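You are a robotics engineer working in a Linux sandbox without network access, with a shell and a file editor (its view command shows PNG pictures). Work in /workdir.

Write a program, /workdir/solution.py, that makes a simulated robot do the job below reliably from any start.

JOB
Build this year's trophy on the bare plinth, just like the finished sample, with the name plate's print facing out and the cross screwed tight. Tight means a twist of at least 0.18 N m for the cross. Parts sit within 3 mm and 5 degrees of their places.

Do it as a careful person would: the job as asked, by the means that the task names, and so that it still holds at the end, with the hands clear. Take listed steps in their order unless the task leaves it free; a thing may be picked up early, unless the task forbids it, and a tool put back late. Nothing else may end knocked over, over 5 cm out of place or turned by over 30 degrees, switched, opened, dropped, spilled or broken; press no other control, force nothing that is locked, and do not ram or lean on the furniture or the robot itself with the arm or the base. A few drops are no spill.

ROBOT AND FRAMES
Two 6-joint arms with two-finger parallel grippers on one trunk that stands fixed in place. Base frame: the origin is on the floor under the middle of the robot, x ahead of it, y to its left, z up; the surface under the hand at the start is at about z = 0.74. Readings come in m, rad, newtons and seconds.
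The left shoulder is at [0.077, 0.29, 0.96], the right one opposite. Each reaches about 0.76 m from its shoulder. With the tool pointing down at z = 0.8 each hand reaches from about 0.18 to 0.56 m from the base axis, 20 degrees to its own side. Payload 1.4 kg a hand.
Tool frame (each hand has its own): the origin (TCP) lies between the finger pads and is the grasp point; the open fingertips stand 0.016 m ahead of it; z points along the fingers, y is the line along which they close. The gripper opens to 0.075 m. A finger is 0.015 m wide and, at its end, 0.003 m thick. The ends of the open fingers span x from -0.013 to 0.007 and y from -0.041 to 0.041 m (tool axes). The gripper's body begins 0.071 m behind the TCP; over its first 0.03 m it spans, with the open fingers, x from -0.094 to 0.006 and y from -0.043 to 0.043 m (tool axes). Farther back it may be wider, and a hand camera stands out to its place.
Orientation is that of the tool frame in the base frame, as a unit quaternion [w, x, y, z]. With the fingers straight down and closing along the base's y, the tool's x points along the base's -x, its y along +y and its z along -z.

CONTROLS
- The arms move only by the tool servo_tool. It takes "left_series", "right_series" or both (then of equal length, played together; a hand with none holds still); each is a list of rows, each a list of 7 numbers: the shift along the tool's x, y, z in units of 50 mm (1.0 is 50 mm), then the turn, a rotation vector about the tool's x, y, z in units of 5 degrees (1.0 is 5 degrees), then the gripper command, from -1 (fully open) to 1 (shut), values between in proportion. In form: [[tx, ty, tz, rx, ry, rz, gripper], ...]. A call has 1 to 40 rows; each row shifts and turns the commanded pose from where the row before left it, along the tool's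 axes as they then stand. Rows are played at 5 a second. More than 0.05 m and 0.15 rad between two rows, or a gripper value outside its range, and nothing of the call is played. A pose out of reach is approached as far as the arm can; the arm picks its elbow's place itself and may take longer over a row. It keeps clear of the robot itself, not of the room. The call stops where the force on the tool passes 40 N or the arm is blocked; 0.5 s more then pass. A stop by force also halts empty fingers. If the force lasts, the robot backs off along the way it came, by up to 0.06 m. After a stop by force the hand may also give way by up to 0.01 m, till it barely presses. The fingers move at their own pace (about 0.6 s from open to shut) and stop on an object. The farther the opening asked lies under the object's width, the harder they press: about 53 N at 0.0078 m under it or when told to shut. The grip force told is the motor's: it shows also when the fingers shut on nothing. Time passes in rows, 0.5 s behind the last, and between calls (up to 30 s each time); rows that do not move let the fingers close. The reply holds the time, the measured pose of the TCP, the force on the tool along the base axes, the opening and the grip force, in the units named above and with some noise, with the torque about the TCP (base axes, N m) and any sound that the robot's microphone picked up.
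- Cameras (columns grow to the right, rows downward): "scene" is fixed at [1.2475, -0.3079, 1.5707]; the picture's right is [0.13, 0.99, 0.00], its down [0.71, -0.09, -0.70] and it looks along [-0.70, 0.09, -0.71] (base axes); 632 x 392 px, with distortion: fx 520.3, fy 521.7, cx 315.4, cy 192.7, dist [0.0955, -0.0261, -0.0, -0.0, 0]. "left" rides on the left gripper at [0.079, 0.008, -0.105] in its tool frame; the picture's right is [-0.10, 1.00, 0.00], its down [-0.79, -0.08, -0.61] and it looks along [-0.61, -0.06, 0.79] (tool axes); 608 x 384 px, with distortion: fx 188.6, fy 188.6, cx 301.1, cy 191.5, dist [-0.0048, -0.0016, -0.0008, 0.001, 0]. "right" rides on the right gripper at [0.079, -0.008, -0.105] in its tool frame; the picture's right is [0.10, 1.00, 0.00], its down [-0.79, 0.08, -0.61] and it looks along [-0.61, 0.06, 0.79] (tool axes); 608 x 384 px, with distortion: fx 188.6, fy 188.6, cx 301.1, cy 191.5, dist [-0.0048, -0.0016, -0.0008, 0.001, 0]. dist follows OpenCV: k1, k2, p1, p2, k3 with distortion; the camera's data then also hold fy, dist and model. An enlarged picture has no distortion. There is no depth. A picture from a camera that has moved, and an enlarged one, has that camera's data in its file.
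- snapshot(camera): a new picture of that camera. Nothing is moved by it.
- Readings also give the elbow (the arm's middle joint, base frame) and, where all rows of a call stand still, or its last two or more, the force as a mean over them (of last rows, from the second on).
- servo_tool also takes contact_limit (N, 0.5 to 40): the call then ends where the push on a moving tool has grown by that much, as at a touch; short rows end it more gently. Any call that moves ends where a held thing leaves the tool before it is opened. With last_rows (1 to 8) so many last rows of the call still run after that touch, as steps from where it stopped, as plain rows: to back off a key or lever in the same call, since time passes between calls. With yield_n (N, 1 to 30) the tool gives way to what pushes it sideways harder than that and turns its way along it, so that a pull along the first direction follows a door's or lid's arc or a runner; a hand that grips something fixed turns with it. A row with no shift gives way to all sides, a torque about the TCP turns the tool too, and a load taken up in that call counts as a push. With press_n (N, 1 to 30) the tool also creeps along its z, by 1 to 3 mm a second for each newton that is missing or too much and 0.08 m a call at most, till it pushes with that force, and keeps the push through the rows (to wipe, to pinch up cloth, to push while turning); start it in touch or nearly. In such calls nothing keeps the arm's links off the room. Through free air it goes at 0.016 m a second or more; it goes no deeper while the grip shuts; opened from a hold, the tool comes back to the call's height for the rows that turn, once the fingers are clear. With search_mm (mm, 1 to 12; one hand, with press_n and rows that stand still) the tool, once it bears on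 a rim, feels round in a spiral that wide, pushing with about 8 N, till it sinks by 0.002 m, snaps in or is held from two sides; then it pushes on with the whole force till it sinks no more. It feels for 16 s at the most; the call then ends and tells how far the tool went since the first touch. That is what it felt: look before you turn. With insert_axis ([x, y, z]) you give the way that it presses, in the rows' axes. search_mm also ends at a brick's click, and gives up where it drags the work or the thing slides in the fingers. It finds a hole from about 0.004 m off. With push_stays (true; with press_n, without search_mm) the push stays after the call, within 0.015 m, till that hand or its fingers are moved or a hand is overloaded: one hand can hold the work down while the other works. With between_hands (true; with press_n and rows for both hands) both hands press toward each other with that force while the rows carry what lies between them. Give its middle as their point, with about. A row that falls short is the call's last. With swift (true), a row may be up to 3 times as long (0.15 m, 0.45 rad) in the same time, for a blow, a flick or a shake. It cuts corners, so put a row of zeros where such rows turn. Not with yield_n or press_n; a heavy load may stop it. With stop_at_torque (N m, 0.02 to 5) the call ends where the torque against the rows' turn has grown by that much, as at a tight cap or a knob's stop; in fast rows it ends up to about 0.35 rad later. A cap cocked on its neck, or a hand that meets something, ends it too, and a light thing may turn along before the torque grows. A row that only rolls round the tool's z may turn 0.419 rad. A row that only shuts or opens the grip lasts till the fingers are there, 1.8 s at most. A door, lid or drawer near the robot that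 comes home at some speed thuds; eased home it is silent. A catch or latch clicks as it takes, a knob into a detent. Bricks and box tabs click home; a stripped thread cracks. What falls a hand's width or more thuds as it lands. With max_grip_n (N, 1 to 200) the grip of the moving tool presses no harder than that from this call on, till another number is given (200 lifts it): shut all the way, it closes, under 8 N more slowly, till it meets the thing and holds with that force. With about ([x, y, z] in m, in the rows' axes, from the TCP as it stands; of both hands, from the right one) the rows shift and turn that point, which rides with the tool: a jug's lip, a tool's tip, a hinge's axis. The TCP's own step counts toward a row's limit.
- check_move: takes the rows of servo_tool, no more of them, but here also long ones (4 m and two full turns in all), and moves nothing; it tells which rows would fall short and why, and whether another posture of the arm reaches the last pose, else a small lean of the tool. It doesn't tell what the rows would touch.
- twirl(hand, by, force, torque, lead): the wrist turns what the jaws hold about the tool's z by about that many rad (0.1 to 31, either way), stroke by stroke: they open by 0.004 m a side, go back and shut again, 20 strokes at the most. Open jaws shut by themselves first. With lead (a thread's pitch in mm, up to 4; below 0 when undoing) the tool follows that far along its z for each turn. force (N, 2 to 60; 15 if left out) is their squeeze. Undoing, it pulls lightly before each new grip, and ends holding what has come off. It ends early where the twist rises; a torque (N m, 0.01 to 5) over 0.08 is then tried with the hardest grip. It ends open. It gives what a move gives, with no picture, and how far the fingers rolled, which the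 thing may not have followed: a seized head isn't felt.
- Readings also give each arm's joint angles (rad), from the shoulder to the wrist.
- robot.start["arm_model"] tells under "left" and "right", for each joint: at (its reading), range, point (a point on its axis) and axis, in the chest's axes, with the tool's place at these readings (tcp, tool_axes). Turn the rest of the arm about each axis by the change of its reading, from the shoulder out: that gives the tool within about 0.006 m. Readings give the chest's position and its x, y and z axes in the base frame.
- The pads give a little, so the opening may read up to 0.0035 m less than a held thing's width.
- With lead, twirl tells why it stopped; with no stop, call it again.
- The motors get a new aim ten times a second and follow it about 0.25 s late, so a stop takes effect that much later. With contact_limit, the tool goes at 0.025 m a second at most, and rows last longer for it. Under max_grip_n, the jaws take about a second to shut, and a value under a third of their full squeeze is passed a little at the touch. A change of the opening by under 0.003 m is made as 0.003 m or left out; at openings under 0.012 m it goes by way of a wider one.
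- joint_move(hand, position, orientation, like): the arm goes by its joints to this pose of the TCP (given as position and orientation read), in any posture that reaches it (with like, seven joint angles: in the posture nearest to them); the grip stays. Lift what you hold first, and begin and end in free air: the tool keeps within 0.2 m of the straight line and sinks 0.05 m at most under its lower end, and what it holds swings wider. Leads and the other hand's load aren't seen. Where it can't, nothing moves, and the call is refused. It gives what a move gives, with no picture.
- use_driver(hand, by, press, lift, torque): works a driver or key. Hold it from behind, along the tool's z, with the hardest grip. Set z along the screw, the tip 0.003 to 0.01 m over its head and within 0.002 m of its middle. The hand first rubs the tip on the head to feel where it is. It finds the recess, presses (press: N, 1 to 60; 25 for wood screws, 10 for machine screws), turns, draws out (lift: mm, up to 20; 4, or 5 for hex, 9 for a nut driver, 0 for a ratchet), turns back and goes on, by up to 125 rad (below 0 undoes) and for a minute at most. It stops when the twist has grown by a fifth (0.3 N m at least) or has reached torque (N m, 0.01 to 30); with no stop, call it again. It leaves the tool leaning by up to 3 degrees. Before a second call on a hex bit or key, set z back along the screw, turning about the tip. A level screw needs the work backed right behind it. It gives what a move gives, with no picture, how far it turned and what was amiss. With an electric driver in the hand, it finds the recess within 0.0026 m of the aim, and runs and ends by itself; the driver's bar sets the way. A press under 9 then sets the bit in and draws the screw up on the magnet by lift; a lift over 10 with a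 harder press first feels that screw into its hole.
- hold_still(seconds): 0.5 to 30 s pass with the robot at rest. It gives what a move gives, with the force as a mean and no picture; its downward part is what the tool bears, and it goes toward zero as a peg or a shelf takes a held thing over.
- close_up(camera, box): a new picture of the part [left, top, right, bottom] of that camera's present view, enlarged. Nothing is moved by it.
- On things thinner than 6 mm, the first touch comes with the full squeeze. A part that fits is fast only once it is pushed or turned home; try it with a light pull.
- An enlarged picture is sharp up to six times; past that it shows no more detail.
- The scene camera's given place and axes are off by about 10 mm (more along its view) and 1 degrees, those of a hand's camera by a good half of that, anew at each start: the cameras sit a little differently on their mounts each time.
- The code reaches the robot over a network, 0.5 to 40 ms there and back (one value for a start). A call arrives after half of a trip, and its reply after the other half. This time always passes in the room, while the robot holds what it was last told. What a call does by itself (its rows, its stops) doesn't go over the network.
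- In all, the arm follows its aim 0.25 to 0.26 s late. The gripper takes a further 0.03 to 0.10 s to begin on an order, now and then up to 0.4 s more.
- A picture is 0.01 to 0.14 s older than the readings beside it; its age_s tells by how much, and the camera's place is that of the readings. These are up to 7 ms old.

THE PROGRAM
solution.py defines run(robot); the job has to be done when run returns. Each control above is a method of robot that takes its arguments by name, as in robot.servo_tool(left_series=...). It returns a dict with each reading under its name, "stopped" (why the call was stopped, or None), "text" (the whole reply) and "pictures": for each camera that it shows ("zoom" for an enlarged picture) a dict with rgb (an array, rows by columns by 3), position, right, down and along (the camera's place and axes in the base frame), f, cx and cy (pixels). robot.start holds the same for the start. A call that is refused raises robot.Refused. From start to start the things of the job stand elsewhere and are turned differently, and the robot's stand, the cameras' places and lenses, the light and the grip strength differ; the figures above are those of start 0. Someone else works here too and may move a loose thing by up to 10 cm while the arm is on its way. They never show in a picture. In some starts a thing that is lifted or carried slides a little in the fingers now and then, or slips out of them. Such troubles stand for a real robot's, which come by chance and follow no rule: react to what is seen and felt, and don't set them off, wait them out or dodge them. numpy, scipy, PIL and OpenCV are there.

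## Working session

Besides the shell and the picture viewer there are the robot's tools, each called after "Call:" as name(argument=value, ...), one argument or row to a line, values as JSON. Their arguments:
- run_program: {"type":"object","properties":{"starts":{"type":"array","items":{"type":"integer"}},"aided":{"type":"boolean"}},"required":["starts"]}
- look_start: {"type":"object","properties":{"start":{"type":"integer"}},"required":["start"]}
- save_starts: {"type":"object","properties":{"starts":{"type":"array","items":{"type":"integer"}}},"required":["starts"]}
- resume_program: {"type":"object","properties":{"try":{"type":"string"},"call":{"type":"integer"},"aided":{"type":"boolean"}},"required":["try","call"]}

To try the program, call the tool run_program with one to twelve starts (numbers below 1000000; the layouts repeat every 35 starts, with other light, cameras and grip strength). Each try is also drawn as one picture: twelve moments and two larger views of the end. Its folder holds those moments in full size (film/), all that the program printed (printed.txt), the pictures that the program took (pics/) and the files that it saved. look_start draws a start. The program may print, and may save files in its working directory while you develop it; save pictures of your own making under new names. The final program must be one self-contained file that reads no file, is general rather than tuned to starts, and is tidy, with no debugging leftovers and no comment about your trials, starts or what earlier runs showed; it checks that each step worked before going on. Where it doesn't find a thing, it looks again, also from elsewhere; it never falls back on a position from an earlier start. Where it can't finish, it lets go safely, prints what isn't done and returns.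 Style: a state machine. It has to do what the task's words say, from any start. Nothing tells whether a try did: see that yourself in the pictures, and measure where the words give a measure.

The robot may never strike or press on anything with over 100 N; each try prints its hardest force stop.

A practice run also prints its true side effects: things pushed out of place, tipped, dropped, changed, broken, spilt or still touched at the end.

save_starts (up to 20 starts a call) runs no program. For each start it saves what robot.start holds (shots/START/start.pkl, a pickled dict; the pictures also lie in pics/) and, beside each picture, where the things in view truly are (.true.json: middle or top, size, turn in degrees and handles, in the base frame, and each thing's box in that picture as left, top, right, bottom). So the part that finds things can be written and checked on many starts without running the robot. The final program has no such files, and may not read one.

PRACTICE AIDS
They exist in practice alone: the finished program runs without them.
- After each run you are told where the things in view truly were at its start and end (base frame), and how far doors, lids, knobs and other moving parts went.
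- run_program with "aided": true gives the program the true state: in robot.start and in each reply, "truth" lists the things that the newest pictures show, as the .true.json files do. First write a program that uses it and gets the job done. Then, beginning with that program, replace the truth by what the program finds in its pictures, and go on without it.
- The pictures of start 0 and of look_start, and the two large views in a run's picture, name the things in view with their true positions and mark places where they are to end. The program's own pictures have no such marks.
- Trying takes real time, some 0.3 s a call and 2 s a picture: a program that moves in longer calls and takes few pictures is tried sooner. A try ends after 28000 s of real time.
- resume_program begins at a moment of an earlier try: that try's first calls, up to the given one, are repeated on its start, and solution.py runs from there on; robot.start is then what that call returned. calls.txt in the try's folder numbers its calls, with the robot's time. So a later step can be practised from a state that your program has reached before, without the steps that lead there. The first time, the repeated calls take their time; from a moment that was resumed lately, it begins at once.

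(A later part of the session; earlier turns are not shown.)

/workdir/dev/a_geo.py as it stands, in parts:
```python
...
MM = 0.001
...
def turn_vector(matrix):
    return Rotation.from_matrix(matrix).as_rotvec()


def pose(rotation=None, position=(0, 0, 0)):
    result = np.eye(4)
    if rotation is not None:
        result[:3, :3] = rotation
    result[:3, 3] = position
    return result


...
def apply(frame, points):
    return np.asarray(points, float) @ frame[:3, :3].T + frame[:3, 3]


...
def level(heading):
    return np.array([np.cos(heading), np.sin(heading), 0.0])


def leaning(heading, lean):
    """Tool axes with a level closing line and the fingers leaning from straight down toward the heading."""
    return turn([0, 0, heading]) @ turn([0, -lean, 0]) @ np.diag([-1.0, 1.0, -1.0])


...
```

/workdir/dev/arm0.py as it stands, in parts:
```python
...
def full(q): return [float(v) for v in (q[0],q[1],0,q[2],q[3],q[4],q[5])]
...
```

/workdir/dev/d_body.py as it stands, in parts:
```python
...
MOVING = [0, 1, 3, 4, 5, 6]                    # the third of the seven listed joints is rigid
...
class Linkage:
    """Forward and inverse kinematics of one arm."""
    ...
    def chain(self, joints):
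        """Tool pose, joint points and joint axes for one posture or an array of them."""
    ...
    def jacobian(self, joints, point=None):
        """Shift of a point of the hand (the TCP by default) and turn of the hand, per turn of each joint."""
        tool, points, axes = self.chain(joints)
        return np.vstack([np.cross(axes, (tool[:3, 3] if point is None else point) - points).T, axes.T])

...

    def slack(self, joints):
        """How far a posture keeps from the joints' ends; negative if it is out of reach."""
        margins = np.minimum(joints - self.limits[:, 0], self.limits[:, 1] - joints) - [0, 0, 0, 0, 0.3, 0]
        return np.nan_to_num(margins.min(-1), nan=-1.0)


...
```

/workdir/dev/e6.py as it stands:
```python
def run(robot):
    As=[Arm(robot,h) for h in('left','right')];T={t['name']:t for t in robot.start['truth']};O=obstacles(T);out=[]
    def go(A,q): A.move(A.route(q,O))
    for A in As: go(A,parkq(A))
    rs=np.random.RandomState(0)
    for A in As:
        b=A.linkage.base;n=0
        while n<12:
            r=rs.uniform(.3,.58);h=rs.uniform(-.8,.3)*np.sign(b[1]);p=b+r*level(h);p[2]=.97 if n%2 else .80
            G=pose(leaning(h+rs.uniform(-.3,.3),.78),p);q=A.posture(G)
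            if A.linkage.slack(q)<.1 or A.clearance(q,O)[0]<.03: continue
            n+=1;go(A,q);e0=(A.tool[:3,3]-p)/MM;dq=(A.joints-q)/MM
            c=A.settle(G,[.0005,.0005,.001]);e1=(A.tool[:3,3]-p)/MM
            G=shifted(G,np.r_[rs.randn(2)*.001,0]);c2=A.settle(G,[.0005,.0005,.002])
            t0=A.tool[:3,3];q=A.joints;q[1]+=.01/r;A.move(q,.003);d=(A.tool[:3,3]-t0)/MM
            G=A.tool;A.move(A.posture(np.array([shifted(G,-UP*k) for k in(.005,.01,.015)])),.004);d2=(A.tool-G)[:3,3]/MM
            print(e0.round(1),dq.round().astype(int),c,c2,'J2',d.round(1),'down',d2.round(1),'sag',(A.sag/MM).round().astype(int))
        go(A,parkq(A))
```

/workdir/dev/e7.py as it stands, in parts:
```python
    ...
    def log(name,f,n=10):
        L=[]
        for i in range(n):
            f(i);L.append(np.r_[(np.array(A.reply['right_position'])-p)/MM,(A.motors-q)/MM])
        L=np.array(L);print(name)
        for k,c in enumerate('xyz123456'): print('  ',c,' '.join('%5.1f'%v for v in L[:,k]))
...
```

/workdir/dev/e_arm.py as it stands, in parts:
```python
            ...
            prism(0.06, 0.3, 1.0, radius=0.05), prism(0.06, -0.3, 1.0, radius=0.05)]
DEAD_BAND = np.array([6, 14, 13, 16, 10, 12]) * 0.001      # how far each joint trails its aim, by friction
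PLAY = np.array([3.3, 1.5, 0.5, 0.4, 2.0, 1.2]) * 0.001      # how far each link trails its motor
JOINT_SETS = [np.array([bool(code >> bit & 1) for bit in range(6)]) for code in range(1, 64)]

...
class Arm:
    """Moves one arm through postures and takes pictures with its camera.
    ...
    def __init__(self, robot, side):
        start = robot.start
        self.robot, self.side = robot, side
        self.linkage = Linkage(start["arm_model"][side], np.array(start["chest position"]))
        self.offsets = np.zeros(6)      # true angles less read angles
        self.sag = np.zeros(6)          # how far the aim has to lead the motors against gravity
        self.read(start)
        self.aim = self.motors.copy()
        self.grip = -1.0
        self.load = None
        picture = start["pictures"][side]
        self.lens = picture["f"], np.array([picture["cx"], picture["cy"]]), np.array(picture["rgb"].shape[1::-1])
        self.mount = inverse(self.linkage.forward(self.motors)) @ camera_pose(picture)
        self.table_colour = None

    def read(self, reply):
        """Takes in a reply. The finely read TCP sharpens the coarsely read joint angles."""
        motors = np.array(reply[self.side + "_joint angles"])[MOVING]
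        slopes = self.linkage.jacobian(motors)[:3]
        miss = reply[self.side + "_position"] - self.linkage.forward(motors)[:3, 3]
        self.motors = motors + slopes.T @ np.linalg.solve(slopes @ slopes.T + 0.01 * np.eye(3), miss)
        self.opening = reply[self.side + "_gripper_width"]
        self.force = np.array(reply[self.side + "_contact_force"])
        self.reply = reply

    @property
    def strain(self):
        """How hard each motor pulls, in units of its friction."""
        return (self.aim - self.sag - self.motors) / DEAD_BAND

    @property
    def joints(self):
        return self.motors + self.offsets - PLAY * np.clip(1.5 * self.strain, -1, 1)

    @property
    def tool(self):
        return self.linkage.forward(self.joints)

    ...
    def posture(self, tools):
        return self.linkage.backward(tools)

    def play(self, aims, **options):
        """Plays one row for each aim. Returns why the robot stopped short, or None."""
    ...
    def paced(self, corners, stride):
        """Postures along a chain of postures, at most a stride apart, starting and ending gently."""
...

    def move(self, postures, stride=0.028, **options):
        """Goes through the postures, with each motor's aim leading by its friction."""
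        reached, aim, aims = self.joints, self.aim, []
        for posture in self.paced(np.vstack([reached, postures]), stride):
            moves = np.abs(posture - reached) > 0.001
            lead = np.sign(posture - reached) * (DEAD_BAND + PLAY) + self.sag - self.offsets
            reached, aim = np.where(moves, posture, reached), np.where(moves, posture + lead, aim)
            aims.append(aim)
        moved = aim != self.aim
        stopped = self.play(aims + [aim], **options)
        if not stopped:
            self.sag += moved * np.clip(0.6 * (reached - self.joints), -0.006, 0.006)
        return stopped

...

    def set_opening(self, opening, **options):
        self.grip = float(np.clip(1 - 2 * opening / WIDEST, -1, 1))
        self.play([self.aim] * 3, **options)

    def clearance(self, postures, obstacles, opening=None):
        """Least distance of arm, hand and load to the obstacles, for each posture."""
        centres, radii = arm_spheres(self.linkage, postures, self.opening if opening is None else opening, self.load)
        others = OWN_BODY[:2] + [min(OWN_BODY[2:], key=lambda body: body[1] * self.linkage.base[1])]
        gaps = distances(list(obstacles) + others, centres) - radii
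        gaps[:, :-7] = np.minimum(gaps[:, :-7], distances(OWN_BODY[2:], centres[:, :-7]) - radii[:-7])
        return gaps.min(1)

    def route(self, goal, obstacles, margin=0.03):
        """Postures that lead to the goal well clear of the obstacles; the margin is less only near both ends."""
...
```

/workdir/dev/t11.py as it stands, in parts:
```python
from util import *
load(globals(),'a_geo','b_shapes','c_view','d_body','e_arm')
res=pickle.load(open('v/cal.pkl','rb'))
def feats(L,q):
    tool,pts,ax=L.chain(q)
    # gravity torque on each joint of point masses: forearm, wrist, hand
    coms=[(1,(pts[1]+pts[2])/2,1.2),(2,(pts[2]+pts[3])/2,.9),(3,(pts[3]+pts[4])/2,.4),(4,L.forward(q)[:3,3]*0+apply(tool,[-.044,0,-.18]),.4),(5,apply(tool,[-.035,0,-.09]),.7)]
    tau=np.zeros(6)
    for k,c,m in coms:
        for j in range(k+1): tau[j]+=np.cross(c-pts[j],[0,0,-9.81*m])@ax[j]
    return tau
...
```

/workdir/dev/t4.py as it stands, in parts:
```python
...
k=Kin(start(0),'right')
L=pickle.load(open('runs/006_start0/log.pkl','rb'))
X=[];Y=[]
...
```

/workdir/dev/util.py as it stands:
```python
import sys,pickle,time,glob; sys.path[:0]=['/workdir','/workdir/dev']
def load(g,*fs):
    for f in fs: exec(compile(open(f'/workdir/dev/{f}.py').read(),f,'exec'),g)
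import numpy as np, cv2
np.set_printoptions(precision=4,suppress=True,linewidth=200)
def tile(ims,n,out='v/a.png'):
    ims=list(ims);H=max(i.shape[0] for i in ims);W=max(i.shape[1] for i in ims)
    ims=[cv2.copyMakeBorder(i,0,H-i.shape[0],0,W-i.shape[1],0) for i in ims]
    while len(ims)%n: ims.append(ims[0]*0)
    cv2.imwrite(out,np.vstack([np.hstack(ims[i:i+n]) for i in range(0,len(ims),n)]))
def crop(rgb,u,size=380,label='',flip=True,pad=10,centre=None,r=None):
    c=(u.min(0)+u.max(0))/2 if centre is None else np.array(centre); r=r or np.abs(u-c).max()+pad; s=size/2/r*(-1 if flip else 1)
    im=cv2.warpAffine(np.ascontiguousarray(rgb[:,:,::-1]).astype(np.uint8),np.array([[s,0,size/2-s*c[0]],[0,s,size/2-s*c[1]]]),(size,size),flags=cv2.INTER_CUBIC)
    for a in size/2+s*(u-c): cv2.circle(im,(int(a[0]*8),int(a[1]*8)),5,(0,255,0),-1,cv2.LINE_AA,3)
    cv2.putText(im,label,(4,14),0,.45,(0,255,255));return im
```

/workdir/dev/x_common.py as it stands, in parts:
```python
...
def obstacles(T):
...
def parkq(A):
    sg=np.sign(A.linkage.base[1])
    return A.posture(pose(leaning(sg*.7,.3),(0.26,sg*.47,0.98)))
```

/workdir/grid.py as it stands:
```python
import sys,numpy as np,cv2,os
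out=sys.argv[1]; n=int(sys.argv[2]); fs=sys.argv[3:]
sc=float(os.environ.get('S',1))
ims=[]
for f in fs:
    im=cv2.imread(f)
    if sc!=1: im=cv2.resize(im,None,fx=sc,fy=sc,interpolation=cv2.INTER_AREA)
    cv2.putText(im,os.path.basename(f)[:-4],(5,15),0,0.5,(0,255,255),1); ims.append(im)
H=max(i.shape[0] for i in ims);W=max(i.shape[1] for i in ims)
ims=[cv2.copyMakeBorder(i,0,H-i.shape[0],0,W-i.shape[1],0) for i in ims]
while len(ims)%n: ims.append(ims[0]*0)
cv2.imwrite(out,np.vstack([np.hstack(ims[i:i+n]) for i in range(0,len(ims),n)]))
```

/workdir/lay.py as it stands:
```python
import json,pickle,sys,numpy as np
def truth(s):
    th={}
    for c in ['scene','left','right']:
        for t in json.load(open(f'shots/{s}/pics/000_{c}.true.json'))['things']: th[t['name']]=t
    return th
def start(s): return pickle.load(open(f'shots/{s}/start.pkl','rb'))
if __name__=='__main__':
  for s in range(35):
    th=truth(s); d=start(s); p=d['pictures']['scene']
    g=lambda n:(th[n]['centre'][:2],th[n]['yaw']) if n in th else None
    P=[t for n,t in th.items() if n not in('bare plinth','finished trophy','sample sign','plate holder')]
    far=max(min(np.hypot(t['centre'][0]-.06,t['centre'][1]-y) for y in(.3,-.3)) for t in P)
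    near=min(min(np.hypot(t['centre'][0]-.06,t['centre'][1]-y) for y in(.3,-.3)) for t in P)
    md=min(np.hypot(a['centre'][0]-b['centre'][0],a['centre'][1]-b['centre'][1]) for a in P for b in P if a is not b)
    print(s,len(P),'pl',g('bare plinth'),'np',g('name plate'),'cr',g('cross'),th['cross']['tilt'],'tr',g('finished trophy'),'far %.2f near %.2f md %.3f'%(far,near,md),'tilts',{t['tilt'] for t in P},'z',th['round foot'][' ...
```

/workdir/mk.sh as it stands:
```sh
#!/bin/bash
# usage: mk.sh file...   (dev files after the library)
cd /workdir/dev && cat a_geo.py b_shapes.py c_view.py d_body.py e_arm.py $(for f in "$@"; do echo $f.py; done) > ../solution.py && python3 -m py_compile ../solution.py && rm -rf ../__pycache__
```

Call:
run_program(
  starts=[1],
  aided=true,
)

```text
start 1: the program ran to its end; ended at 143 s after 97 calls; force stops 0; side effects: none; picture: runs/012_start1/film.png
truly, at the start (base frame, m): round foot middle [0.336, -0.229, 0.747], turned 10.0 degrees; large ring middle [0.239, -0.11, 0.745], turned -56.0 degrees; cone middle [0.274, 0.227, 0.753], turned 137.0 degrees; medium ring middle [0.553, -0.033, 0.745], turned 83.0 degrees; stem middle [0.251, 0.115, 0.757], turned 72.0 degrees; small ring middle [0.399, 0.208, 0.745], turned -176.0 degrees; collar middle [0.532, 0.142, 0.747], turned 3.0 degrees; neck middle [0.449, -0.253, 0.747], turned -14.0 degrees; crown middle [0.468, 0.121, 0.756], turned 98.0 degrees; name plate middle [0.534, -0.293, 0.76], turned -98.0 degrees; cross middle [0.262, -0.228, 0.748], turned 128.0 degrees; bare plinth middle [0.37, -0.01, 0.84], turned -90.0 degrees; plate holder middle [0.534, -0.293, 0.746], turned -98.0 degrees; sample sign middle [0.603, 0.28, 0.76],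 turned -90.0 degrees; finished trophy middle [0.676, 0.052, 0.857], turned -122.0 degrees
truly, at the end (base frame, m): round foot middle [0.336, -0.229, 0.747], turned 10.0 degrees; large ring middle [0.239, -0.11, 0.745], turned -56.0 degrees; cone middle [0.274, 0.227, 0.753], turned 137.0 degrees; medium ring middle [0.553, -0.033, 0.745], turned 83.0 degrees; stem middle [0.251, 0.115, 0.757], turned 72.0 degrees; small ring middle [0.399, 0.208, 0.745], turned -176.0 degrees; collar middle [0.532, 0.142, 0.747], turned 3.0 degrees; neck middle [0.449, -0.253, 0.747], turned -14.0 degrees; crown middle [0.468, 0.121, 0.756], turned 98.0 degrees; name plate middle [0.534, -0.293, 0.76], turned -98.0 degrees; cross middle [0.262, -0.228, 0.748], turned 128.0 degrees; plate holder middle [0.534, -0.293, 0.746], turned -98.0 degrees; pencil middle [0.723, -0.494, 0.829], turned -29.0 degrees; pen middle [0.726, -0.525, 0.815], turned 29.0 degrees; marker pen middle [0.753, -0.493, 0.811], turned 17.0 degrees; pen middle [0.775, -0.496, 0.815], turned -152.0 degrees
0  -2.0  -1.9  -1.9  -2.0
J5
   x  -1.5  -1.5  -1.5  -1.5  -1.5  -1.5  -1.5  -1.4  -1.4  -1.4  -1.4  -1.5  -1.4  -1.5  -1.5  -1.5  -1.5  -1.5  -1.5  -1.5  -1.5  -1.5  -1.5  -1.5  -1.5  -1.5  -1.6  -1.6  -1.6  -1.6
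   y   0.8   0.5   0.5   0.5   0.7   0.7   0.7   0.3   0.6   0.3   0.3   0.1   0.3  -0.3  -0.4  -0.6  -0.6  -0.6  -0.6  -0.7  -0.7  -0.8  -1.7  -2.0  -2.1  -2.1  -2.5  -2.5  -2.5  -2.6
   z  -2.7  -2.7  -2.6  -2.6  -2.6  -2.6  -2.6  -2.6  -2.6  -2.6  -2.6  -2.6  -2.7  -2.7  -2.7  -2.7  -2.7  -2.8  -2.8  -2.8  -2.8  -2.8  -2.6  -2.6  -2.6  -2.6  -2.8  -2.8  -2.8  -2.8
   1  -0.5  -1.4  -1.4  -1.4  -0.0  -0.0  -0.0  -1.1   0.1  -0.5  -0.5  -1.2  -0.5  -1.9  -2.1  -2.5  -1.9  -1.9  -1.9  -2.0  -2.0  -2.2  -0.2  -1.1  -1.2  -1.2  -2.0  -2.0  -2.0  -2.2
   2   1.7   1.7   1.5   1.5   1.5   1.5   1.5   1.7   1.7   1.7   1.7   1.5   1.9   1.7   1.7   1.7   1.7   1.9   1.9   1.9   1.9   1.9   1.5   1.5   1.5   1.5   1.7   1.7   1.7   1.7
   3   4.8   4.8   4.8   4.8   4.8   4.8   4.8   4.6   4.6   4.6   4.6   4.8   4.7   4.8   4.8   4.8   4.8   4.9   4.9   4.9   4.9   4.9   4.8   4.8   4.8   4.8   5.0   5.0   5.0   5.0
   4   1.2   1.2   1.2   1.2   1.2   1.2   1.2   1.0   1.0   1.0   1.0   1.2   1.0   1.2   1.2   1.2   1.2   1.1   1.1   1.1   1.1   1.1   1.2   1.2   1.2   1.2   1.3   1.3   1.3   1.3
   5  -6.6  -7.0  -7.0  -7.0  -4.8  -4.8  -4.8  -5.1  -3.8  -3.6  -3.6  -4.1  -3.6  -3.8  -3.7  -3.6  -1.8  -1.8  -1.8  -1.8  -1.8  -1.7   9.3   8.9   8.9   8.9   9.2   9.2   9.2   9.3
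   6  -0.0   0.1   0.1   0.1   0.0   0.0   0.0   0.1   0.0  -0.0  -0.0   0.1  -0.0   0.0   0.0  -0.0   0.0   0.0   0.0   0.0   0.0  -0.0  -0.0   0.1   0.1   0.1   0.0   0.0   0.0  -0.0
time: 143.1
left_position: [0.257, 0.4708, 0.9792]
left_orientation: [0.143, -0.34, 0.928, 0.052]
left_contact_force: [0.6, 0.7, 0.6]
left_ft_torque: [0.01, 0.05, 0.02]
left_gripper_width: 0.075
left_finger_force: 0.0
left_joint angles: [-0.716, -0.159, 0.0, 1.965, 1.03, 1.566, -0.012]
left_elbow: [0.0439, 0.286, 1.221]
right_position: [0.5085, -0.3026, 0.9572]
right_orientation: [0.377, 0.003, 0.926, -0.004]
right_contact_force: [0.1, -0.5, 1.0]
right_ft_torque: [0.03, 0.02, 0.04]
right_gripper_width: 0.075
right_finger_force: 0.0
right_joint angles: [-0.002, 0.18, 0.0, 1.869, 0.319, 1.58, 0.0]
right_elbow: [0.1268, -0.3, 1.2201]
right joints allow a turn about the tool's z of: [2.094, -2.094]
chest position: [0.0001, 0.0, 0.9601]
chest axes: [[1.0, 0.0, 0.0], [0.0, 1.0, 0.0], [0.0, 0.0, 1.0]]
```

```bash
cd /workdir && head -42 $(ls -d runs/* | tail -1)/printed.txt
```

```text
dither
   x   0.1  -1.7  -0.9  -2.3  -0.3  -1.9
   y   0.3   0.1   1.8   1.2   0.8   0.8
   z  -3.8  -0.9  -4.4  -1.0  -3.7  -0.4
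   1   1.7   0.9   4.3   3.6   2.6   2.4
   2  10.5  -2.9   9.2  -6.0  11.2  -3.7
   3  -3.3   5.2  -0.5   9.9  -6.2   3.5
   4   4.0   1.6   5.0  -1.5   9.5   5.0
   5   2.3   1.9   1.8   3.0   2.4   2.1
   6  -0.0   2.1   5.1   3.1   2.0   3.1
dither slow
   x  -2.2  -2.1  -2.4  -1.4  -1.0  -0.7
   y   1.5   0.3   0.7   0.2   1.0   0.9
   z  -2.7  -1.5  -3.5  -2.0  -1.0  -1.5
   1   2.9  -0.5   1.6  -0.0   1.6   0.5
   2   1.4  -1.1   2.8   2.0   0.3   1.9
   3   3.2   2.9   3.5   0.8   0.8   1.0
   4   6.8   6.7   7.2   6.2   4.2   2.4
   5  -1.7  -3.6   0.4  -1.8  -1.6  -4.0
   6   0.0  -0.0   3.0   0.0   2.0   2.1
J2 down
   x  -0.6  -0.6  -0.6  -0.6  -0.6  -0.6  -0.7  -0.6  -0.6  -0.7  -0.7  -0.7  -0.7  -0.7  -0.7  -0.6  -0.6  -0.6  -0.6  -0.8  -0.8  -0.8  -0.8  -0.8  -0.8  -0.7  -0.7  -0.8  -0.8  -0.8
   y   0.9   0.8   0.8   0.7   0.7   0.7   1.0   0.7   0.7  -0.1   0.3   0.2   0.6   0.4   0.8   0.8   0.5   0.4   0.4   1.0   0.4   0.7   0.9   1.0   1.1   0.8   0.8   1.2   1.2   1.2
   z  -1.5  -1.4  -1.5  -1.5  -1.6  -1.6  -1.8  -1.8  -1.9  -1.9  -1.9  -1.9  -1.9  -2.0  -5.2  -5.2  -5.2  -5.3  -5.3  -7.0  -8.0  -8.0  -8.1  -9.5  -9.8 -10.3 -10.4 -12.5 -12.6 -12.6
   1   0.5   0.3   0.3   0.1   0.1   0.1   1.0   0.1   0.1  -1.7  -0.6  -1.1  -0.1  -0.4   0.6   0.6  -0.3  -0.4  -0.4   0.7  -0.4   0.1   0.5   1.0   1.2   0.6   0.6   1.4   1.4   1.4
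   2   2.5   1.9   2.1   2.1   2.3   2.3   2.8   3.0   3.2   3.0   3.0   3.0   3.0   3.2  10.8  11.0  11.0  11.2  11.2  14.8  17.0  17.0  17.2  20.6  21.5  22.7  22.9  27.8  28.0  28.0
   3   0.0   0.8   0.8   0.8   0.9   0.9   0.7   0.5   0.6   0.8   0.8   0.8   0.8   0.8   0.7   0.5   0.5   0.5   0.5   0.8   1.1   1.0   1.1   0.9   0.6   0.7   0.7   0.8   0.8   0.8
   4   3.0   2.2   2.2   2.2   2.2   2.2   2.6   2.4   2.4   2.6   2.6   2.6   2.6   2.5   2.6   2.4   2.4   2.3   2.3   2.7   2.4   2.4   2.4   2.5   2.6   2.2   2.2   2.3   2.3   2.3
   5  -4.0  -3.9  -3.9  -3.8  -3.8  -3.8  -3.4  -3.8  -3.8  -3.9  -3.5  -4.1  -3.7  -3.6  -3.3  -3.3  -3.7  -3.6  -3.6  -4.0  -3.6  -3.8  -4.0  -3.4  -3.5  -3.3  -3.3  -3.5  -3.5  -3.5
   6   2.1   2.0   2.0   2.0   2.0   2.0   1.9   2.0   2.0   2.0   2.0   2.1   2.0   2.0   1.9   1.9   2.0   2.0   2.0   2.1   2.0   2.0   2.1   1.9   1.9   1.9   1.9   2.0   2.0   2.0
J2 down fast
   x  -1.4  -1.4  -1.4  -1.7  -1.7  -2.0
   y   0.0   0.2   0.8   0.3   0.9   0.7
   z  -4.0  -4.3  -5.5 -10.3 -14.5 -20.8
   1  -2.1  -1.7  -0.3  -1.6   0.5  -0.5
   2   5.4   6.4   9.1  20.0  30.1  44.6
   3   3.5   3.2   3.3   3.5   3.3   3.5
   4   2.6   2.8   2.6   3.2   3.0   2.9
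   5  -6.7  -6.9  -6.7  -6.9  -5.0  -6.6
   6  -2.0  -2.0  -2.0  -1.9  -1.9  -2.0
J5
   x  -1.5  -1.5  -1.5  -1.5  -1.5  -1.5  -1.5  -1.4  -1.4  -1.4  -1.4  -1.5  -1.4  -1.5  -1.5  -1.5  -1.5  -1.5  -1.5  -1.5  -1.5  -1.5  -1.5  -1.5  -1.5  -1.5  -1.6  -1.6  -1.6  -1.6
```

```bash
cd /workdir && cat > dev/e8.py <<'EOF'
def run(robot):
    As=[Arm(robot,h) for h in('left','right')];T={t['name']:t for t in robot.start['truth']};O=obstacles(T);out=[]
    def go(A,q): A.sag[:]=0;A.move(A.route(q,O))
    for A in As: go(A,parkq(A))
    rs=np.random.RandomState(int(abs(As[0].joints[0])*1e4))
    for A in As:
        b=A.linkage.base;n=0
        while n<14:
            r=rs.uniform(.25,.66);h=rs.uniform(-.8,.5)*np.sign(b[1]);p=b+r*level(h);p[2]=1.02 if n%2 else .86
            G=pose(leaning(h+rs.uniform(-.6,.6),rs.choice([.78,.78,.2,1.5])),p);q=A.posture(G)
            if A.linkage.slack(q)<.1 or A.clearance(q,O)[0]<.075: continue
            n+=1;go(A,q);s=rs.choice([-1,1],6)
            for k in range(2):
                s=-s;a0=A.aim.copy();a1=q+s*.045
                A.play(list(np.linspace(a0,a1,9)[1:])+[a1]);m1=A.motors.copy();F1=np.r_[A.force,A.reply[A.side+'_ft_torque']]
                out.append(dict(side=A.side,s=s,aim=a1,q=m1,F=F1))
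        go(A,parkq(A))
    pickle.dump((out,robot.start['arm_model']),open('log.pkl','wb'))
EOF
./mk.sh x_common e8
```

```text
(no output)
```

Call:
run_program(
  starts=[1,3,12],
  aided=true,
)

```text
start 1: the program ran to its end; ended at 259 s after 88 calls; force stops 0; side effects: none; picture: runs/013_start1/film.png
truly, at the start (base frame, m): round foot middle [0.336, -0.229, 0.747], turned 10.0 degrees; large ring middle [0.239, -0.11, 0.745], turned -56.0 degrees; cone middle [0.274, 0.227, 0.753], turned 137.0 degrees; medium ring middle [0.553, -0.033, 0.745], turned 83.0 degrees; stem middle [0.251, 0.115, 0.757], turned 72.0 degrees; small ring middle [0.399, 0.208, 0.745], turned -176.0 degrees; collar middle [0.532, 0.142, 0.747], turned 3.0 degrees; neck middle [0.449, -0.253, 0.747], turned -14.0 degrees; crown middle [0.468, 0.121, 0.756], turned 98.0 degrees; name plate middle [0.534, -0.293, 0.76], turned -98.0 degrees; cross middle [0.262, -0.228, 0.748], turned 128.0 degrees; bare plinth middle [0.37, -0.01, 0.84], turned -90.0 degrees; plate holder middle [0.534, -0.293, 0.746], turned -98.0 degrees; sample sign middle [0.603, 0.28, 0.76], turned -90.0 degrees; finished trophy middle [0.676, 0.052, 0.857], turned -122.0 degrees
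truly, at the end (base frame, m): round foot middle [0.336, -0.229, 0.747], turned 10.0 degrees; large ring middle [0.239, -0.11, 0.745], turned -56.0 degrees; cone middle [0.274, 0.227, 0.753], turned 137.0 degrees; medium ring middle [0.553, -0.033, 0.745], turned 83.0 degrees; stem middle [0.251, 0.115, 0.757], turned 72.0 degrees; small ring middle [0.399, 0.208, 0.745], turned -176.0 degrees; collar middle [0.532, 0.142, 0.747], turned 3.0 degrees; neck middle [0.449, -0.253, 0.747], turned -14.0 degrees; crown middle [0.468, 0.121, 0.756], turned 98.0 degrees; name plate middle [0.534, -0.293, 0.76], turned -98.0 degrees; cross middle [0.262, -0.228, 0.748], turned 128.0 degrees; plate holder middle [0.534, -0.293, 0.746], turned -98.0 degrees

start 3: the program ran to its end; ended at 255 s after 88 calls; force stops 0; side effects: none; picture: runs/013_start3/film.png
truly, at the start (base frame, m): round foot middle [0.679, -0.369, 0.747], turned -142.0 degrees; large ring middle [0.3, -0.337, 0.745], turned 138.0 degrees; cone middle [0.543, 0.169, 0.753], turned 39.0 degrees; medium ring middle [0.305, -0.269, 0.745], turned -83.0 degrees; stem middle [0.429, -0.418, 0.757], turned -99.0 degrees; small ring middle [0.248, -0.052, 0.745], turned -149.0 degrees; collar middle [0.546, -0.146, 0.747], turned -91.0 degrees; neck middle [0.506, -0.304, 0.747], turned 35.0 degrees; crown middle [0.332, 0.046, 0.756], turned -146.0 degrees; name plate middle [0.486, -0.44, 0.76], turned -93.0 degrees; cross middle [0.433, -0.246, 0.748], turned -143.0 degrees; bare plinth middle [0.42, -0.11, 0.84], turned -90.0 degrees; plate holder middle [0.486, -0.44, 0.746], turned -93.0 degrees; finished trophy middle [0.668, -0.036, 0.857], turned -93.0 degrees
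truly, at the end (base frame, m): round foot middle [0.679, -0.369, 0.747], turned -142.0 degrees; large ring middle [0.3, -0.337, 0.745], turned 138.0 degrees; cone middle [0.543, 0.169, 0.753], turned 39.0 degrees; medium ring middle [0.305, -0.269, 0.745], turned -83.0 degrees; stem middle [0.429, -0.418, 0.757], turned -99.0 degrees; small ring middle [0.248, -0.052, 0.745], turned -149.0 degrees; collar middle [0.546, -0.146, 0.747], turned -91.0 degrees; neck middle [0.506, -0.304, 0.747], turned 35.0 degrees; crown middle [0.332, 0.046, 0.756], turned -146.0 degrees; name plate middle [0.486, -0.44, 0.76], turned -93.0 degrees; cross middle [0.433, -0.246, 0.748], turned -143.0 degrees; plate holder middle [0.486, -0.44, 0.746], turned -93.0 degrees

start 12: the program ran to its end; ended at 266 s after 88 calls; force stops 0; side effects: none; picture: runs/013_start12/film.png
truly, at the start (base frame, m): round foot middle [0.328, -0.244, 0.747], turned 104.0 degrees; large ring middle [0.431, -0.047, 0.745], turned 84.0 degrees; cone middle [0.303, 0.209, 0.753], turned -66.0 degrees; medium ring middle [0.366, -0.141, 0.745], turned -37.0 degrees; stem middle [0.561, -0.151, 0.757], turned -152.0 degrees; small ring middle [0.298, 0.135, 0.745], turned -9.0 degrees; collar middle [0.391, 0.263, 0.747], turned 57.0 degrees; neck middle [0.262, -0.153, 0.747], turned -3.0 degrees; crown middle [0.52, 0.343, 0.756], turned -102.0 degrees; name plate middle [0.434, -0.233, 0.76], turned -80.0 degrees; cross middle [0.58, -0.065, 0.748], turned -155.0 degrees; bare plinth middle [0.47, 0.09, 0.84], turned -90.0 degrees; plate holder middle [0.434, -0.233, 0.746], turned -80.0 degrees; finished trophy middle [0.672, 0.215, 0.857], turned -66.0 degrees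; sample sign middle [0.702, 0.38, 0.76], turned -90.0 degrees
truly, at the end (base frame, m): round foot middle [0.328, -0.244, 0.747], turned 104.0 degrees; large ring middle [0.431, -0.047, 0.745], turned 84.0 degrees; cone middle [0.303, 0.209, 0.753], turned -66.0 degrees; medium ring middle [0.366, -0.141, 0.745], turned -37.0 degrees; stem middle [0.561, -0.151, 0.757], turned -152.0 degrees; small ring middle [0.298, 0.135, 0.745], turned -9.0 degrees; collar middle [0.391, 0.263, 0.747], turned 57.0 degrees; neck middle [0.262, -0.153, 0.747], turned -3.0 degrees; crown middle [0.52, 0.343, 0.756], turned -102.0 degrees; name plate middle [0.434, -0.233, 0.76], turned -80.0 degrees; cross middle [0.58, -0.065, 0.748], turned -155.0 degrees; plate holder middle [0.434, -0.233, 0.746], turned -80.0 degrees
```

```bash
cd /workdir && cat > dev/t17.py <<'EOF'
from util import *
load(globals(),'a_geo','b_shapes','c_view','d_body','e_arm')
src=open('dev/t11.py').read();exec(src[src.index('def feats'):src.index('for run')])
for r in sorted(glob.glob('runs/013*')):
    out,model=pickle.load(open(r+'/log.pkl','rb'))
    for side in('left','right'):
        L=Linkage(model[side],np.array([0,0,.96]));E=[e for e in out if e['side']==side]
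        lag=np.array([(e['aim']-e['q']) for e in E])/MM;s=np.array([e['s'] for e in E]);tau=np.array([feats(L,e['q']) for e in E])
        db=(lag[::2]*s[::2]+lag[1::2]*s[1::2])/2;c=(lag[::2]+lag[1::2])/2;t=tau[::2]
        print(r,side,'db',db.mean(0).round(1),db.std(0).round(1),'centre',c.mean(0).round(1),c.std(0).round(1))
        print('      db/tau',[np.polyfit(np.abs(t[:,j]),db[:,j],1).round(1).tolist() for j in(1,2,3)],'c/tau',[np.polyfit(t[:,j],c[:,j],1).round(1).tolist() for j in(1,2,3,4)], 'sd tau',t.std(0).round(1))
EOF
python3 dev/t17.py
```

```text
runs/013_start1 left db [ 5.2 20.5 10.8 11.9 13.6  9.7] [1.  4.  4.2 2.7 1.3 1.8] centre [-0.  -5.1  1.6 -3.3  1.4 -0.9] [1.5 5.3 6.1 4.7 2.4 2. ]
      db/tau [[1.9, 5.4], [-4.6, 34.4], [3.0, 9.7]] c/tau [[-1.6, 6.9], [0.3, 0.2], [-5.3, 0.7], [-16.6, 1.5]] sd tau [0.  1.9 0.4 0.3 0.1 0. ]
runs/013_start1 right db [ 4.2 17.9 15.  16.4 10.9 11.7] [1.4 6.6 2.3 3.1 2.  2.1] centre [ 0.4  1.7 -7.2  0.3  0.7  0.7] [1.9 3.4 3.5 3.3 1.8 2.5]
      db/tau [[2.0, 4.5], [2.4, 2.1], [8.2, 8.2]] c/tau [[-0.3, 4.0], [-0.0, -7.1], [5.3, -5.0], [-1.9, 0.7]] sd tau [0.  3.3 0.4 0.2 0.1 0. ]
runs/013_start12 left db [ 6.7 18.2 14.2 14.8 11.7  9.7] [1.5 7.6 3.4 3.5 1.5 1.1] centre [ 0.2 -0.5 -5.2  0.6  1.2 -0.2] [1.9 2.3 2.6 2.5 2.5 1.8]
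      db/tau [[2.0, 3.9], [0.7, 10.7], [5.7, 10.8]] c/tau [[-0.1, 0.2], [1.1, -11.1], [-2.6, 2.4], [-12.2, 1.4]] sd tau [0.  3.5 0.4 0.4 0.1 0. ]
runs/013_start12 right db [ 4.3 20.5 14.1 16.2  9.9 12.5] [1.1 4.1 5.  2.6 1.7 2.1] centre [ 0.1  1.3 -8.6  3.   0.2 -0.9] [1.8 5.4 5.8 5.  2.1 1.7]
      db/tau [[1.6, 8.8], [-0.5, 17.0], [9.6, 6.6]] c/tau [[0.6, -3.1], [-1.3, -1.6], [-3.1, 6.0], [-18.6, -0.0]] sd tau [0.  2.4 0.4 0.1 0.1 0. ]
runs/013_start3 left db [ 4.9 17.8 14.5 14.8 10.3  9.1] [1.2 4.4 2.4 2.6 2.4 1.7] centre [-0.7  0.5 -7.4  2.1 -1.1  0.7] [1.9 2.5 3.1 2.3 2.  1.8]
      db/tau [[1.8, 5.2], [3.0, -1.1], [4.5, 11.8]] c/tau [[-0.2, 2.1], [-0.2, -6.3], [-2.2, 3.5], [-6.9, -1.2]] sd tau [0.  2.4 0.4 0.4 0.1 0. ]
runs/013_start3 right db [ 6.3 18.6 15.3 15.  12.3 12.4] [1.8 6.  4.1 4.3 2.3 2.2] centre [-0.7 -0.2 -7.2  3.  -0.   0.7] [1.3 3.1 5.9 4.5 2.  1.3]
      db/tau [[1.8, 5.0], [0.9, 10.6], [6.9, 9.3]] c/tau [[0.5, -4.2], [-2.3, 4.8], [-1.3, 4.1], [-13.2, -0.1]] sd tau [0.  3.  0.5 0.4 0.1 0. ]
```

```bash
cd /workdir && python3 - <<'EOF'
s=open('dev/e_arm.py').read()
a=s.index('DEAD_BAND =');b=s.index('JOINT_SETS')
s=s[:a]+'''DEAD_BAND = np.array([5, 5, 14, 15, 11, 11]) * 0.001        # how far each motor trails its aim, by friction
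LOADED_BAND = np.array([0, 1.9, 0, 0, 0, 0]) * 0.001        # more of that for each N m on the shoulder
SAG = np.array([0, 0, -6, 1, 0, 0]) * 0.001                 # how far the aim has to lead against gravity
PLAY = np.array([3.3, 1.5, 0.6, 0.4, 2.3, 1.2]) * 0.001     # how far each link trails its motor
'''+s[b:]
s=s.replace('''        self.sag = np.zeros(6)          # how far the aim has to lead the motors against gravity
''','''        self.links = np.array(start[side + "_joint angles"])[MOVING]
''')
s=s.replace('''        self.opening = reply[''','''        self.links = np.clip(self.links, self.motors - PLAY, self.motors + PLAY)
        self.opening = reply[''')
a=s.index('    @property\n    def strain');b=s.index('    @property\n    def tool')
s=s[:a]+'''    @property
    def joints(self):
        return self.links + self.offsets

'''+s[b:]
a=s.index('    def move(');b=s.index('    def set_opening')
s=s[:a]+'''    def move(self, postures, stride=0.028, extra=0.0, **options):
        """Goes through the postures, each motor's aim leading by its friction, and ends with the aims at ease."""
        path = self.paced(np.vstack([self.joints, postures]), stride)
        bands = DEAD_BAND + PLAY + extra + LOADED_BAND * self.linkage.shoulder_load(path)[:, None]
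        reached, aim, ways, aims = self.joints, self.aim, np.zeros(6), []
        for posture, band in zip(path, bands):
            moves = np.abs(posture - reached) > 0.001
            ways = np.where(moves, np.sign(posture - reached), ways)
            reached = np.where(moves, posture, reached)
            aim = np.where(moves, posture + ways * band + SAG - self.offsets, aim)
            aims.append(aim)
        self.links = np.where(ways, reached - self.offsets - ways, self.links)
        stopped = self.play(aims, **options)
        return stopped or self.play([self.links + SAG])

    def settle(self, goal, tolerance, point=(0, 0, 0), tries=12):
        """Nudges single joints until a point of the hand and the hand's turn are within tolerance of the goal."""
        tolerance = np.r_[tolerance, np.full(3, 0.02)]
        extra = np.zeros(6)
        for count in range(tries):
            tool, before = self.tool, self.joints
            miss = np.r_[apply(goal, point) - apply(tool, point), turn_vector(goal[:3, :3] @ tool[:3, :3].T)] / tolerance
            if np.linalg.norm(miss[:3]) < 1 and np.linalg.norm(miss[3:]) < 1.5:
                return count
            slopes = self.linkage.jacobian(before, apply(tool, point)) / tolerance[:, None]
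            options = []
            for used in JOINT_SETS:
                step = np.zeros(6)
                step[used] = np.linalg.lstsq(slopes[:, used], miss, rcond=None)[0]
                scatter = np.sum(np.square(slopes * SCATTER * used))
                options.append((np.sum(np.square(miss - slopes @ step)) + scatter, step))
            step = min(options, key=lambda option: option[0])[1]
            if self.move(before + np.sign(step) * np.maximum(np.abs(step), 0.0015), 0.01, extra):
                break
            short = np.sign(step) * (step - (self.joints - before))
            extra += np.clip(0.6 * short, -0.003, 0.003)
            LOG.append((step,self.joints-before,extra.copy()))
        return -1

'''+s[b:]
s=s.replace('JOINT_SETS = ','LOG=[]\nSCATTER = np.array([1, 2, 2, 2, 1.5, 1.5]) * 0.001          # how unsure the size of a small step is\nJOINT_SETS = ',1)
open('dev/e_arm.py','w').write(s)
s=open('dev/d_body.py').read()
s=s.replace('''    def slack(self''','''    def shoulder_load(self, joints):
        """Roughly the torque of the arm's own weight about its shoulder."""
        tool, points, _ = self.chain(joints)
        lever = 10.3 * points[..., 2, :] + 13.7 * points[..., 3, :] + 5.4 * tool[..., :3, 3] - 29.4 * points[..., 1, :]
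        return np.hypot(lever[..., 0], lever[..., 1])

    def slack(self''')
open('dev/d_body.py','w').write(s)
s=open('dev/e6.py').read()
s=s.replace(",'sag',(A.sag/MM).round().astype(int))",")")+"    pickle.dump(LOG,open('log.pkl','wb'))\n"
open('dev/e6.py','w').write(s)
EOF
./mk.sh x_common e6
```

```text
(no output)
```

Call:
run_program(
  starts=[1],
  aided=true,
)

```text
start 1: the program ran to its end; ended at 549 s after 548 calls; force stops 0; side effects: none; picture: runs/014_start1/film.png
truly, at the start (base frame, m): round foot middle [0.336, -0.229, 0.747], turned 10.0 degrees; large ring middle [0.239, -0.11, 0.745], turned -56.0 degrees; cone middle [0.274, 0.227, 0.753], turned 137.0 degrees; medium ring middle [0.553, -0.033, 0.745], turned 83.0 degrees; stem middle [0.251, 0.115, 0.757], turned 72.0 degrees; small ring middle [0.399, 0.208, 0.745], turned -176.0 degrees; collar middle [0.532, 0.142, 0.747], turned 3.0 degrees; neck middle [0.449, -0.253, 0.747], turned -14.0 degrees; crown middle [0.468, 0.121, 0.756], turned 98.0 degrees; name plate middle [0.534, -0.293, 0.76], turned -98.0 degrees; cross middle [0.262, -0.228, 0.748], turned 128.0 degrees; bare plinth middle [0.37, -0.01, 0.84], turned -90.0 degrees; plate holder middle [0.534, -0.293, 0.746], turned -98.0 degrees; sample sign middle [0.603, 0.28, 0.76], turned -90.0 degrees; finished trophy middle [0.676, 0.052, 0.857], turned -122.0 degrees
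truly, at the end (base frame, m): round foot middle [0.336, -0.229, 0.747], turned 10.0 degrees; large ring middle [0.239, -0.11, 0.745], turned -56.0 degrees; cone middle [0.274, 0.227, 0.753], turned 137.0 degrees; medium ring middle [0.553, -0.033, 0.745], turned 83.0 degrees; stem middle [0.251, 0.115, 0.757], turned 72.0 degrees; small ring middle [0.399, 0.208, 0.745], turned -176.0 degrees; collar middle [0.532, 0.142, 0.747], turned 3.0 degrees; neck middle [0.449, -0.253, 0.747], turned -14.0 degrees; crown middle [0.468, 0.121, 0.756], turned 98.0 degrees; name plate middle [0.534, -0.293, 0.76], turned -98.0 degrees; cross middle [0.262, -0.228, 0.748], turned 128.0 degrees; plate holder middle [0.534, -0.293, 0.746], turned -98.0 degrees
[-0.1  0.1 -0.1] [-1  1 -5 10 -2  6] 0 3 J2 [-3.2  0.1 -8.7] down [  0.4  -0.  -13.9]
[-1.4  0.5 -1.6] [ 0 -1  6  1  0  1] -1 3 J2 [ 0.1 -0.1 -8.3] down [  1.5  -0.6 -11.7]
[ 0.2 -0.7  1.4] [ 1 -3 -1  4 -4 -4] 3 7 J2 [-2.9 -0.7 -9.5] down [  0.9   0.2 -14.1]
[0.8 0.4 1.2] [-2 -2 -1 -3 -1  2] 4 1 J2 [ 0.3 -0.  -8.9] down [  1.6  -0.  -13.3]
[1.4 0.4 1.2] [ 1 -1 -7  8  6  0] 2 1 J2 [ -4.1   0.4 -10.6] down [  0.6  -0.1 -14.2]
[-0.3 -1.4 -2.1] [3 3 1 2 0 0] 8 3 J2 [-0.1 -0.  -8.6] down [  1.    0.2 -13.7]
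[ 1.1 -1.9  1. ] [ 3  1 -4 -2  0  0] 5 0 J2 [ -4.1   1.8 -10.2] down [  1.6  -0.7 -14. ]
[ 0.8 -0.4 -0.4] [ 1  5 -4  0  3  3] 2 2 J2 [-0.1  0.  -9.1] down [  1.1  -0.7 -14.3]
[ 0.4 -2.7 -1.2] [11  7  0 -9  6  5] 4 2 J2 [-4.3 -0.  -9.6] down [  0.3  -0.  -16.6]
[ 0.4 -1.4  1.6] [  0   3 -11   6  -4   5] -1 0 J2 [  0.1  -0.1 -11.3] down [  2.5  -2.2 -11.2]
[ 1.8 -1.2  0.7] [ 3  2 -3 -6  1  2] 2 1 J2 [-3.3 -0.2 -9. ] down [  1.    0.1 -14.3]
[ 1.3 -2.6  0.8] [ 5  5 -4 -7  6 10] 4 2 J2 [  0.3  -0.2 -10.4] down [  2.3  -2.  -12.1]
[ 0.1  0.1 -1.4] [ 0  4 -4  3 -1 -1] -1 5 J2 [-2.7 -1.2 -9.9] down [  0.3   0.1 -15.2]
[1.7 0.3 0.8] [ 1  3 -3 -4  5  3] 1 1 J2 [ 0.1  0.1 -8.8] down [  1.4   0.9 -13.7]
[ 0.2 -0.  -1.9] [ 2  6 -5  3  6  2] 6 2 J2 [ -2.8  -1.6 -10.7] down [  0.7   0.4 -15. ]
[ 0.9 -1.8  0.3] [-3  3 -2 -3  2  0] 3 2 J2 [ 0.1 -0.  -8.6] down [  1.7  -0.4 -12.7]
[-0.7 -1.5 -1.2] [-4  3  0  0 -1  0] 3 2 J2 [ -4.9   0.4 -10.7] down [  0.1  -0.  -16.6]
[ 0.6 -0.8 -1.6] [-1  4  0 -2  1  3] -1 2 J2 [ 0.1  0.  -9.2] down [  1.5   0.  -14.8]
[0.9 1.  0.5] [ 1  2 -7  6 -1  5] 1 6 J2 [ -3.7  -1.2 -10.8] down [  1.3   0.4 -14.3]
[ 1.4 -0.5 -2.4] [-3  9 -4 -1 -1  1] 4 8 J2 [ 0.1  0.  -9.3] down [  1.5   0.6 -12.9]
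[1.1 1.5 0.4] [  5   3 -10   9   7   3] 5 6 J2 [ -3.6  -1.  -10.2] down [  0.4   0.1 -15.4]
[-0.4  0.4 -3. ] [ 2  2  7 -5  3  3] 7 3 J2 [ 0.  -0.  -8.3] down [  1.4  -0.2 -13.9]
[ 0.   0.3 -1.6] [  1   8   5 -16   1   3] -1 5 J2 [ -5.7   1.1 -10.8] down [ -0.4   0.1 -16.5]
[-1.2 -1.  -1.6] [-4 -4  8 -4 -5 -7] 2 5 J2 [ 0.2  0.  -8.1] down [  0.1  -0.  -16.1]
```

```bash
cd /workdir
python3 - <<'EOF'
from lay import *
import numpy as np
A=np.array([np.r_[start(s)['left_position'],start(s)['right_position']] for s in range(35)]);print(A.min(0),A.max(0))
for n in('finished trophy','sample sign'):
    D=np.array([np.r_[np.array(truth(s)[n]['centre'][:2]),np.array(truth(s)[n]['centre'][:2])-truth(s)['bare plinth']['centre'][:2],truth(s)[n]['yaw']] for s in range(35) if n in truth(s)]);print(n,len(D),D.min(0),D.max(0))
D=np.array([np.r_[t['centre'][:2],np.array(t['centre'][:2])-truth(s)['bare plinth']['centre'][:2]] for s in range(35) for n,t in truth(s).items() if n not in('finished trophy','sample sign','bare plinth')]);print(D.min(0),D.max(0))
print({n for s in range(35) for n in truth(s)})
EOF
python3 grid.py v/a.png 3 shots/{2,9,14,20,27,33}/pics/000_left.png shots/{2,9,14}/pics/000_right.png
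```

```text
[ 0.2574  0.0335  0.9618  0.2194 -0.506   0.961 ] [ 0.3491  0.4672  1.0192  0.3711 -0.0688  1.0264]
finished trophy 11 [ 5.76e-01 -7.00e-02  1.56e-01  4.00e-02 -1.22e+02] [  0.721   0.215   0.306   0.125 -65.   ]
sample sign 12 [  0.603   0.23    0.232   0.29  -90.   ] [  0.703   0.38    0.233   0.29  -90.   ]Traceback (most recent call last):
  File "<stdin>", line 6, in <module>
KeyError: 'bare plinth'
```

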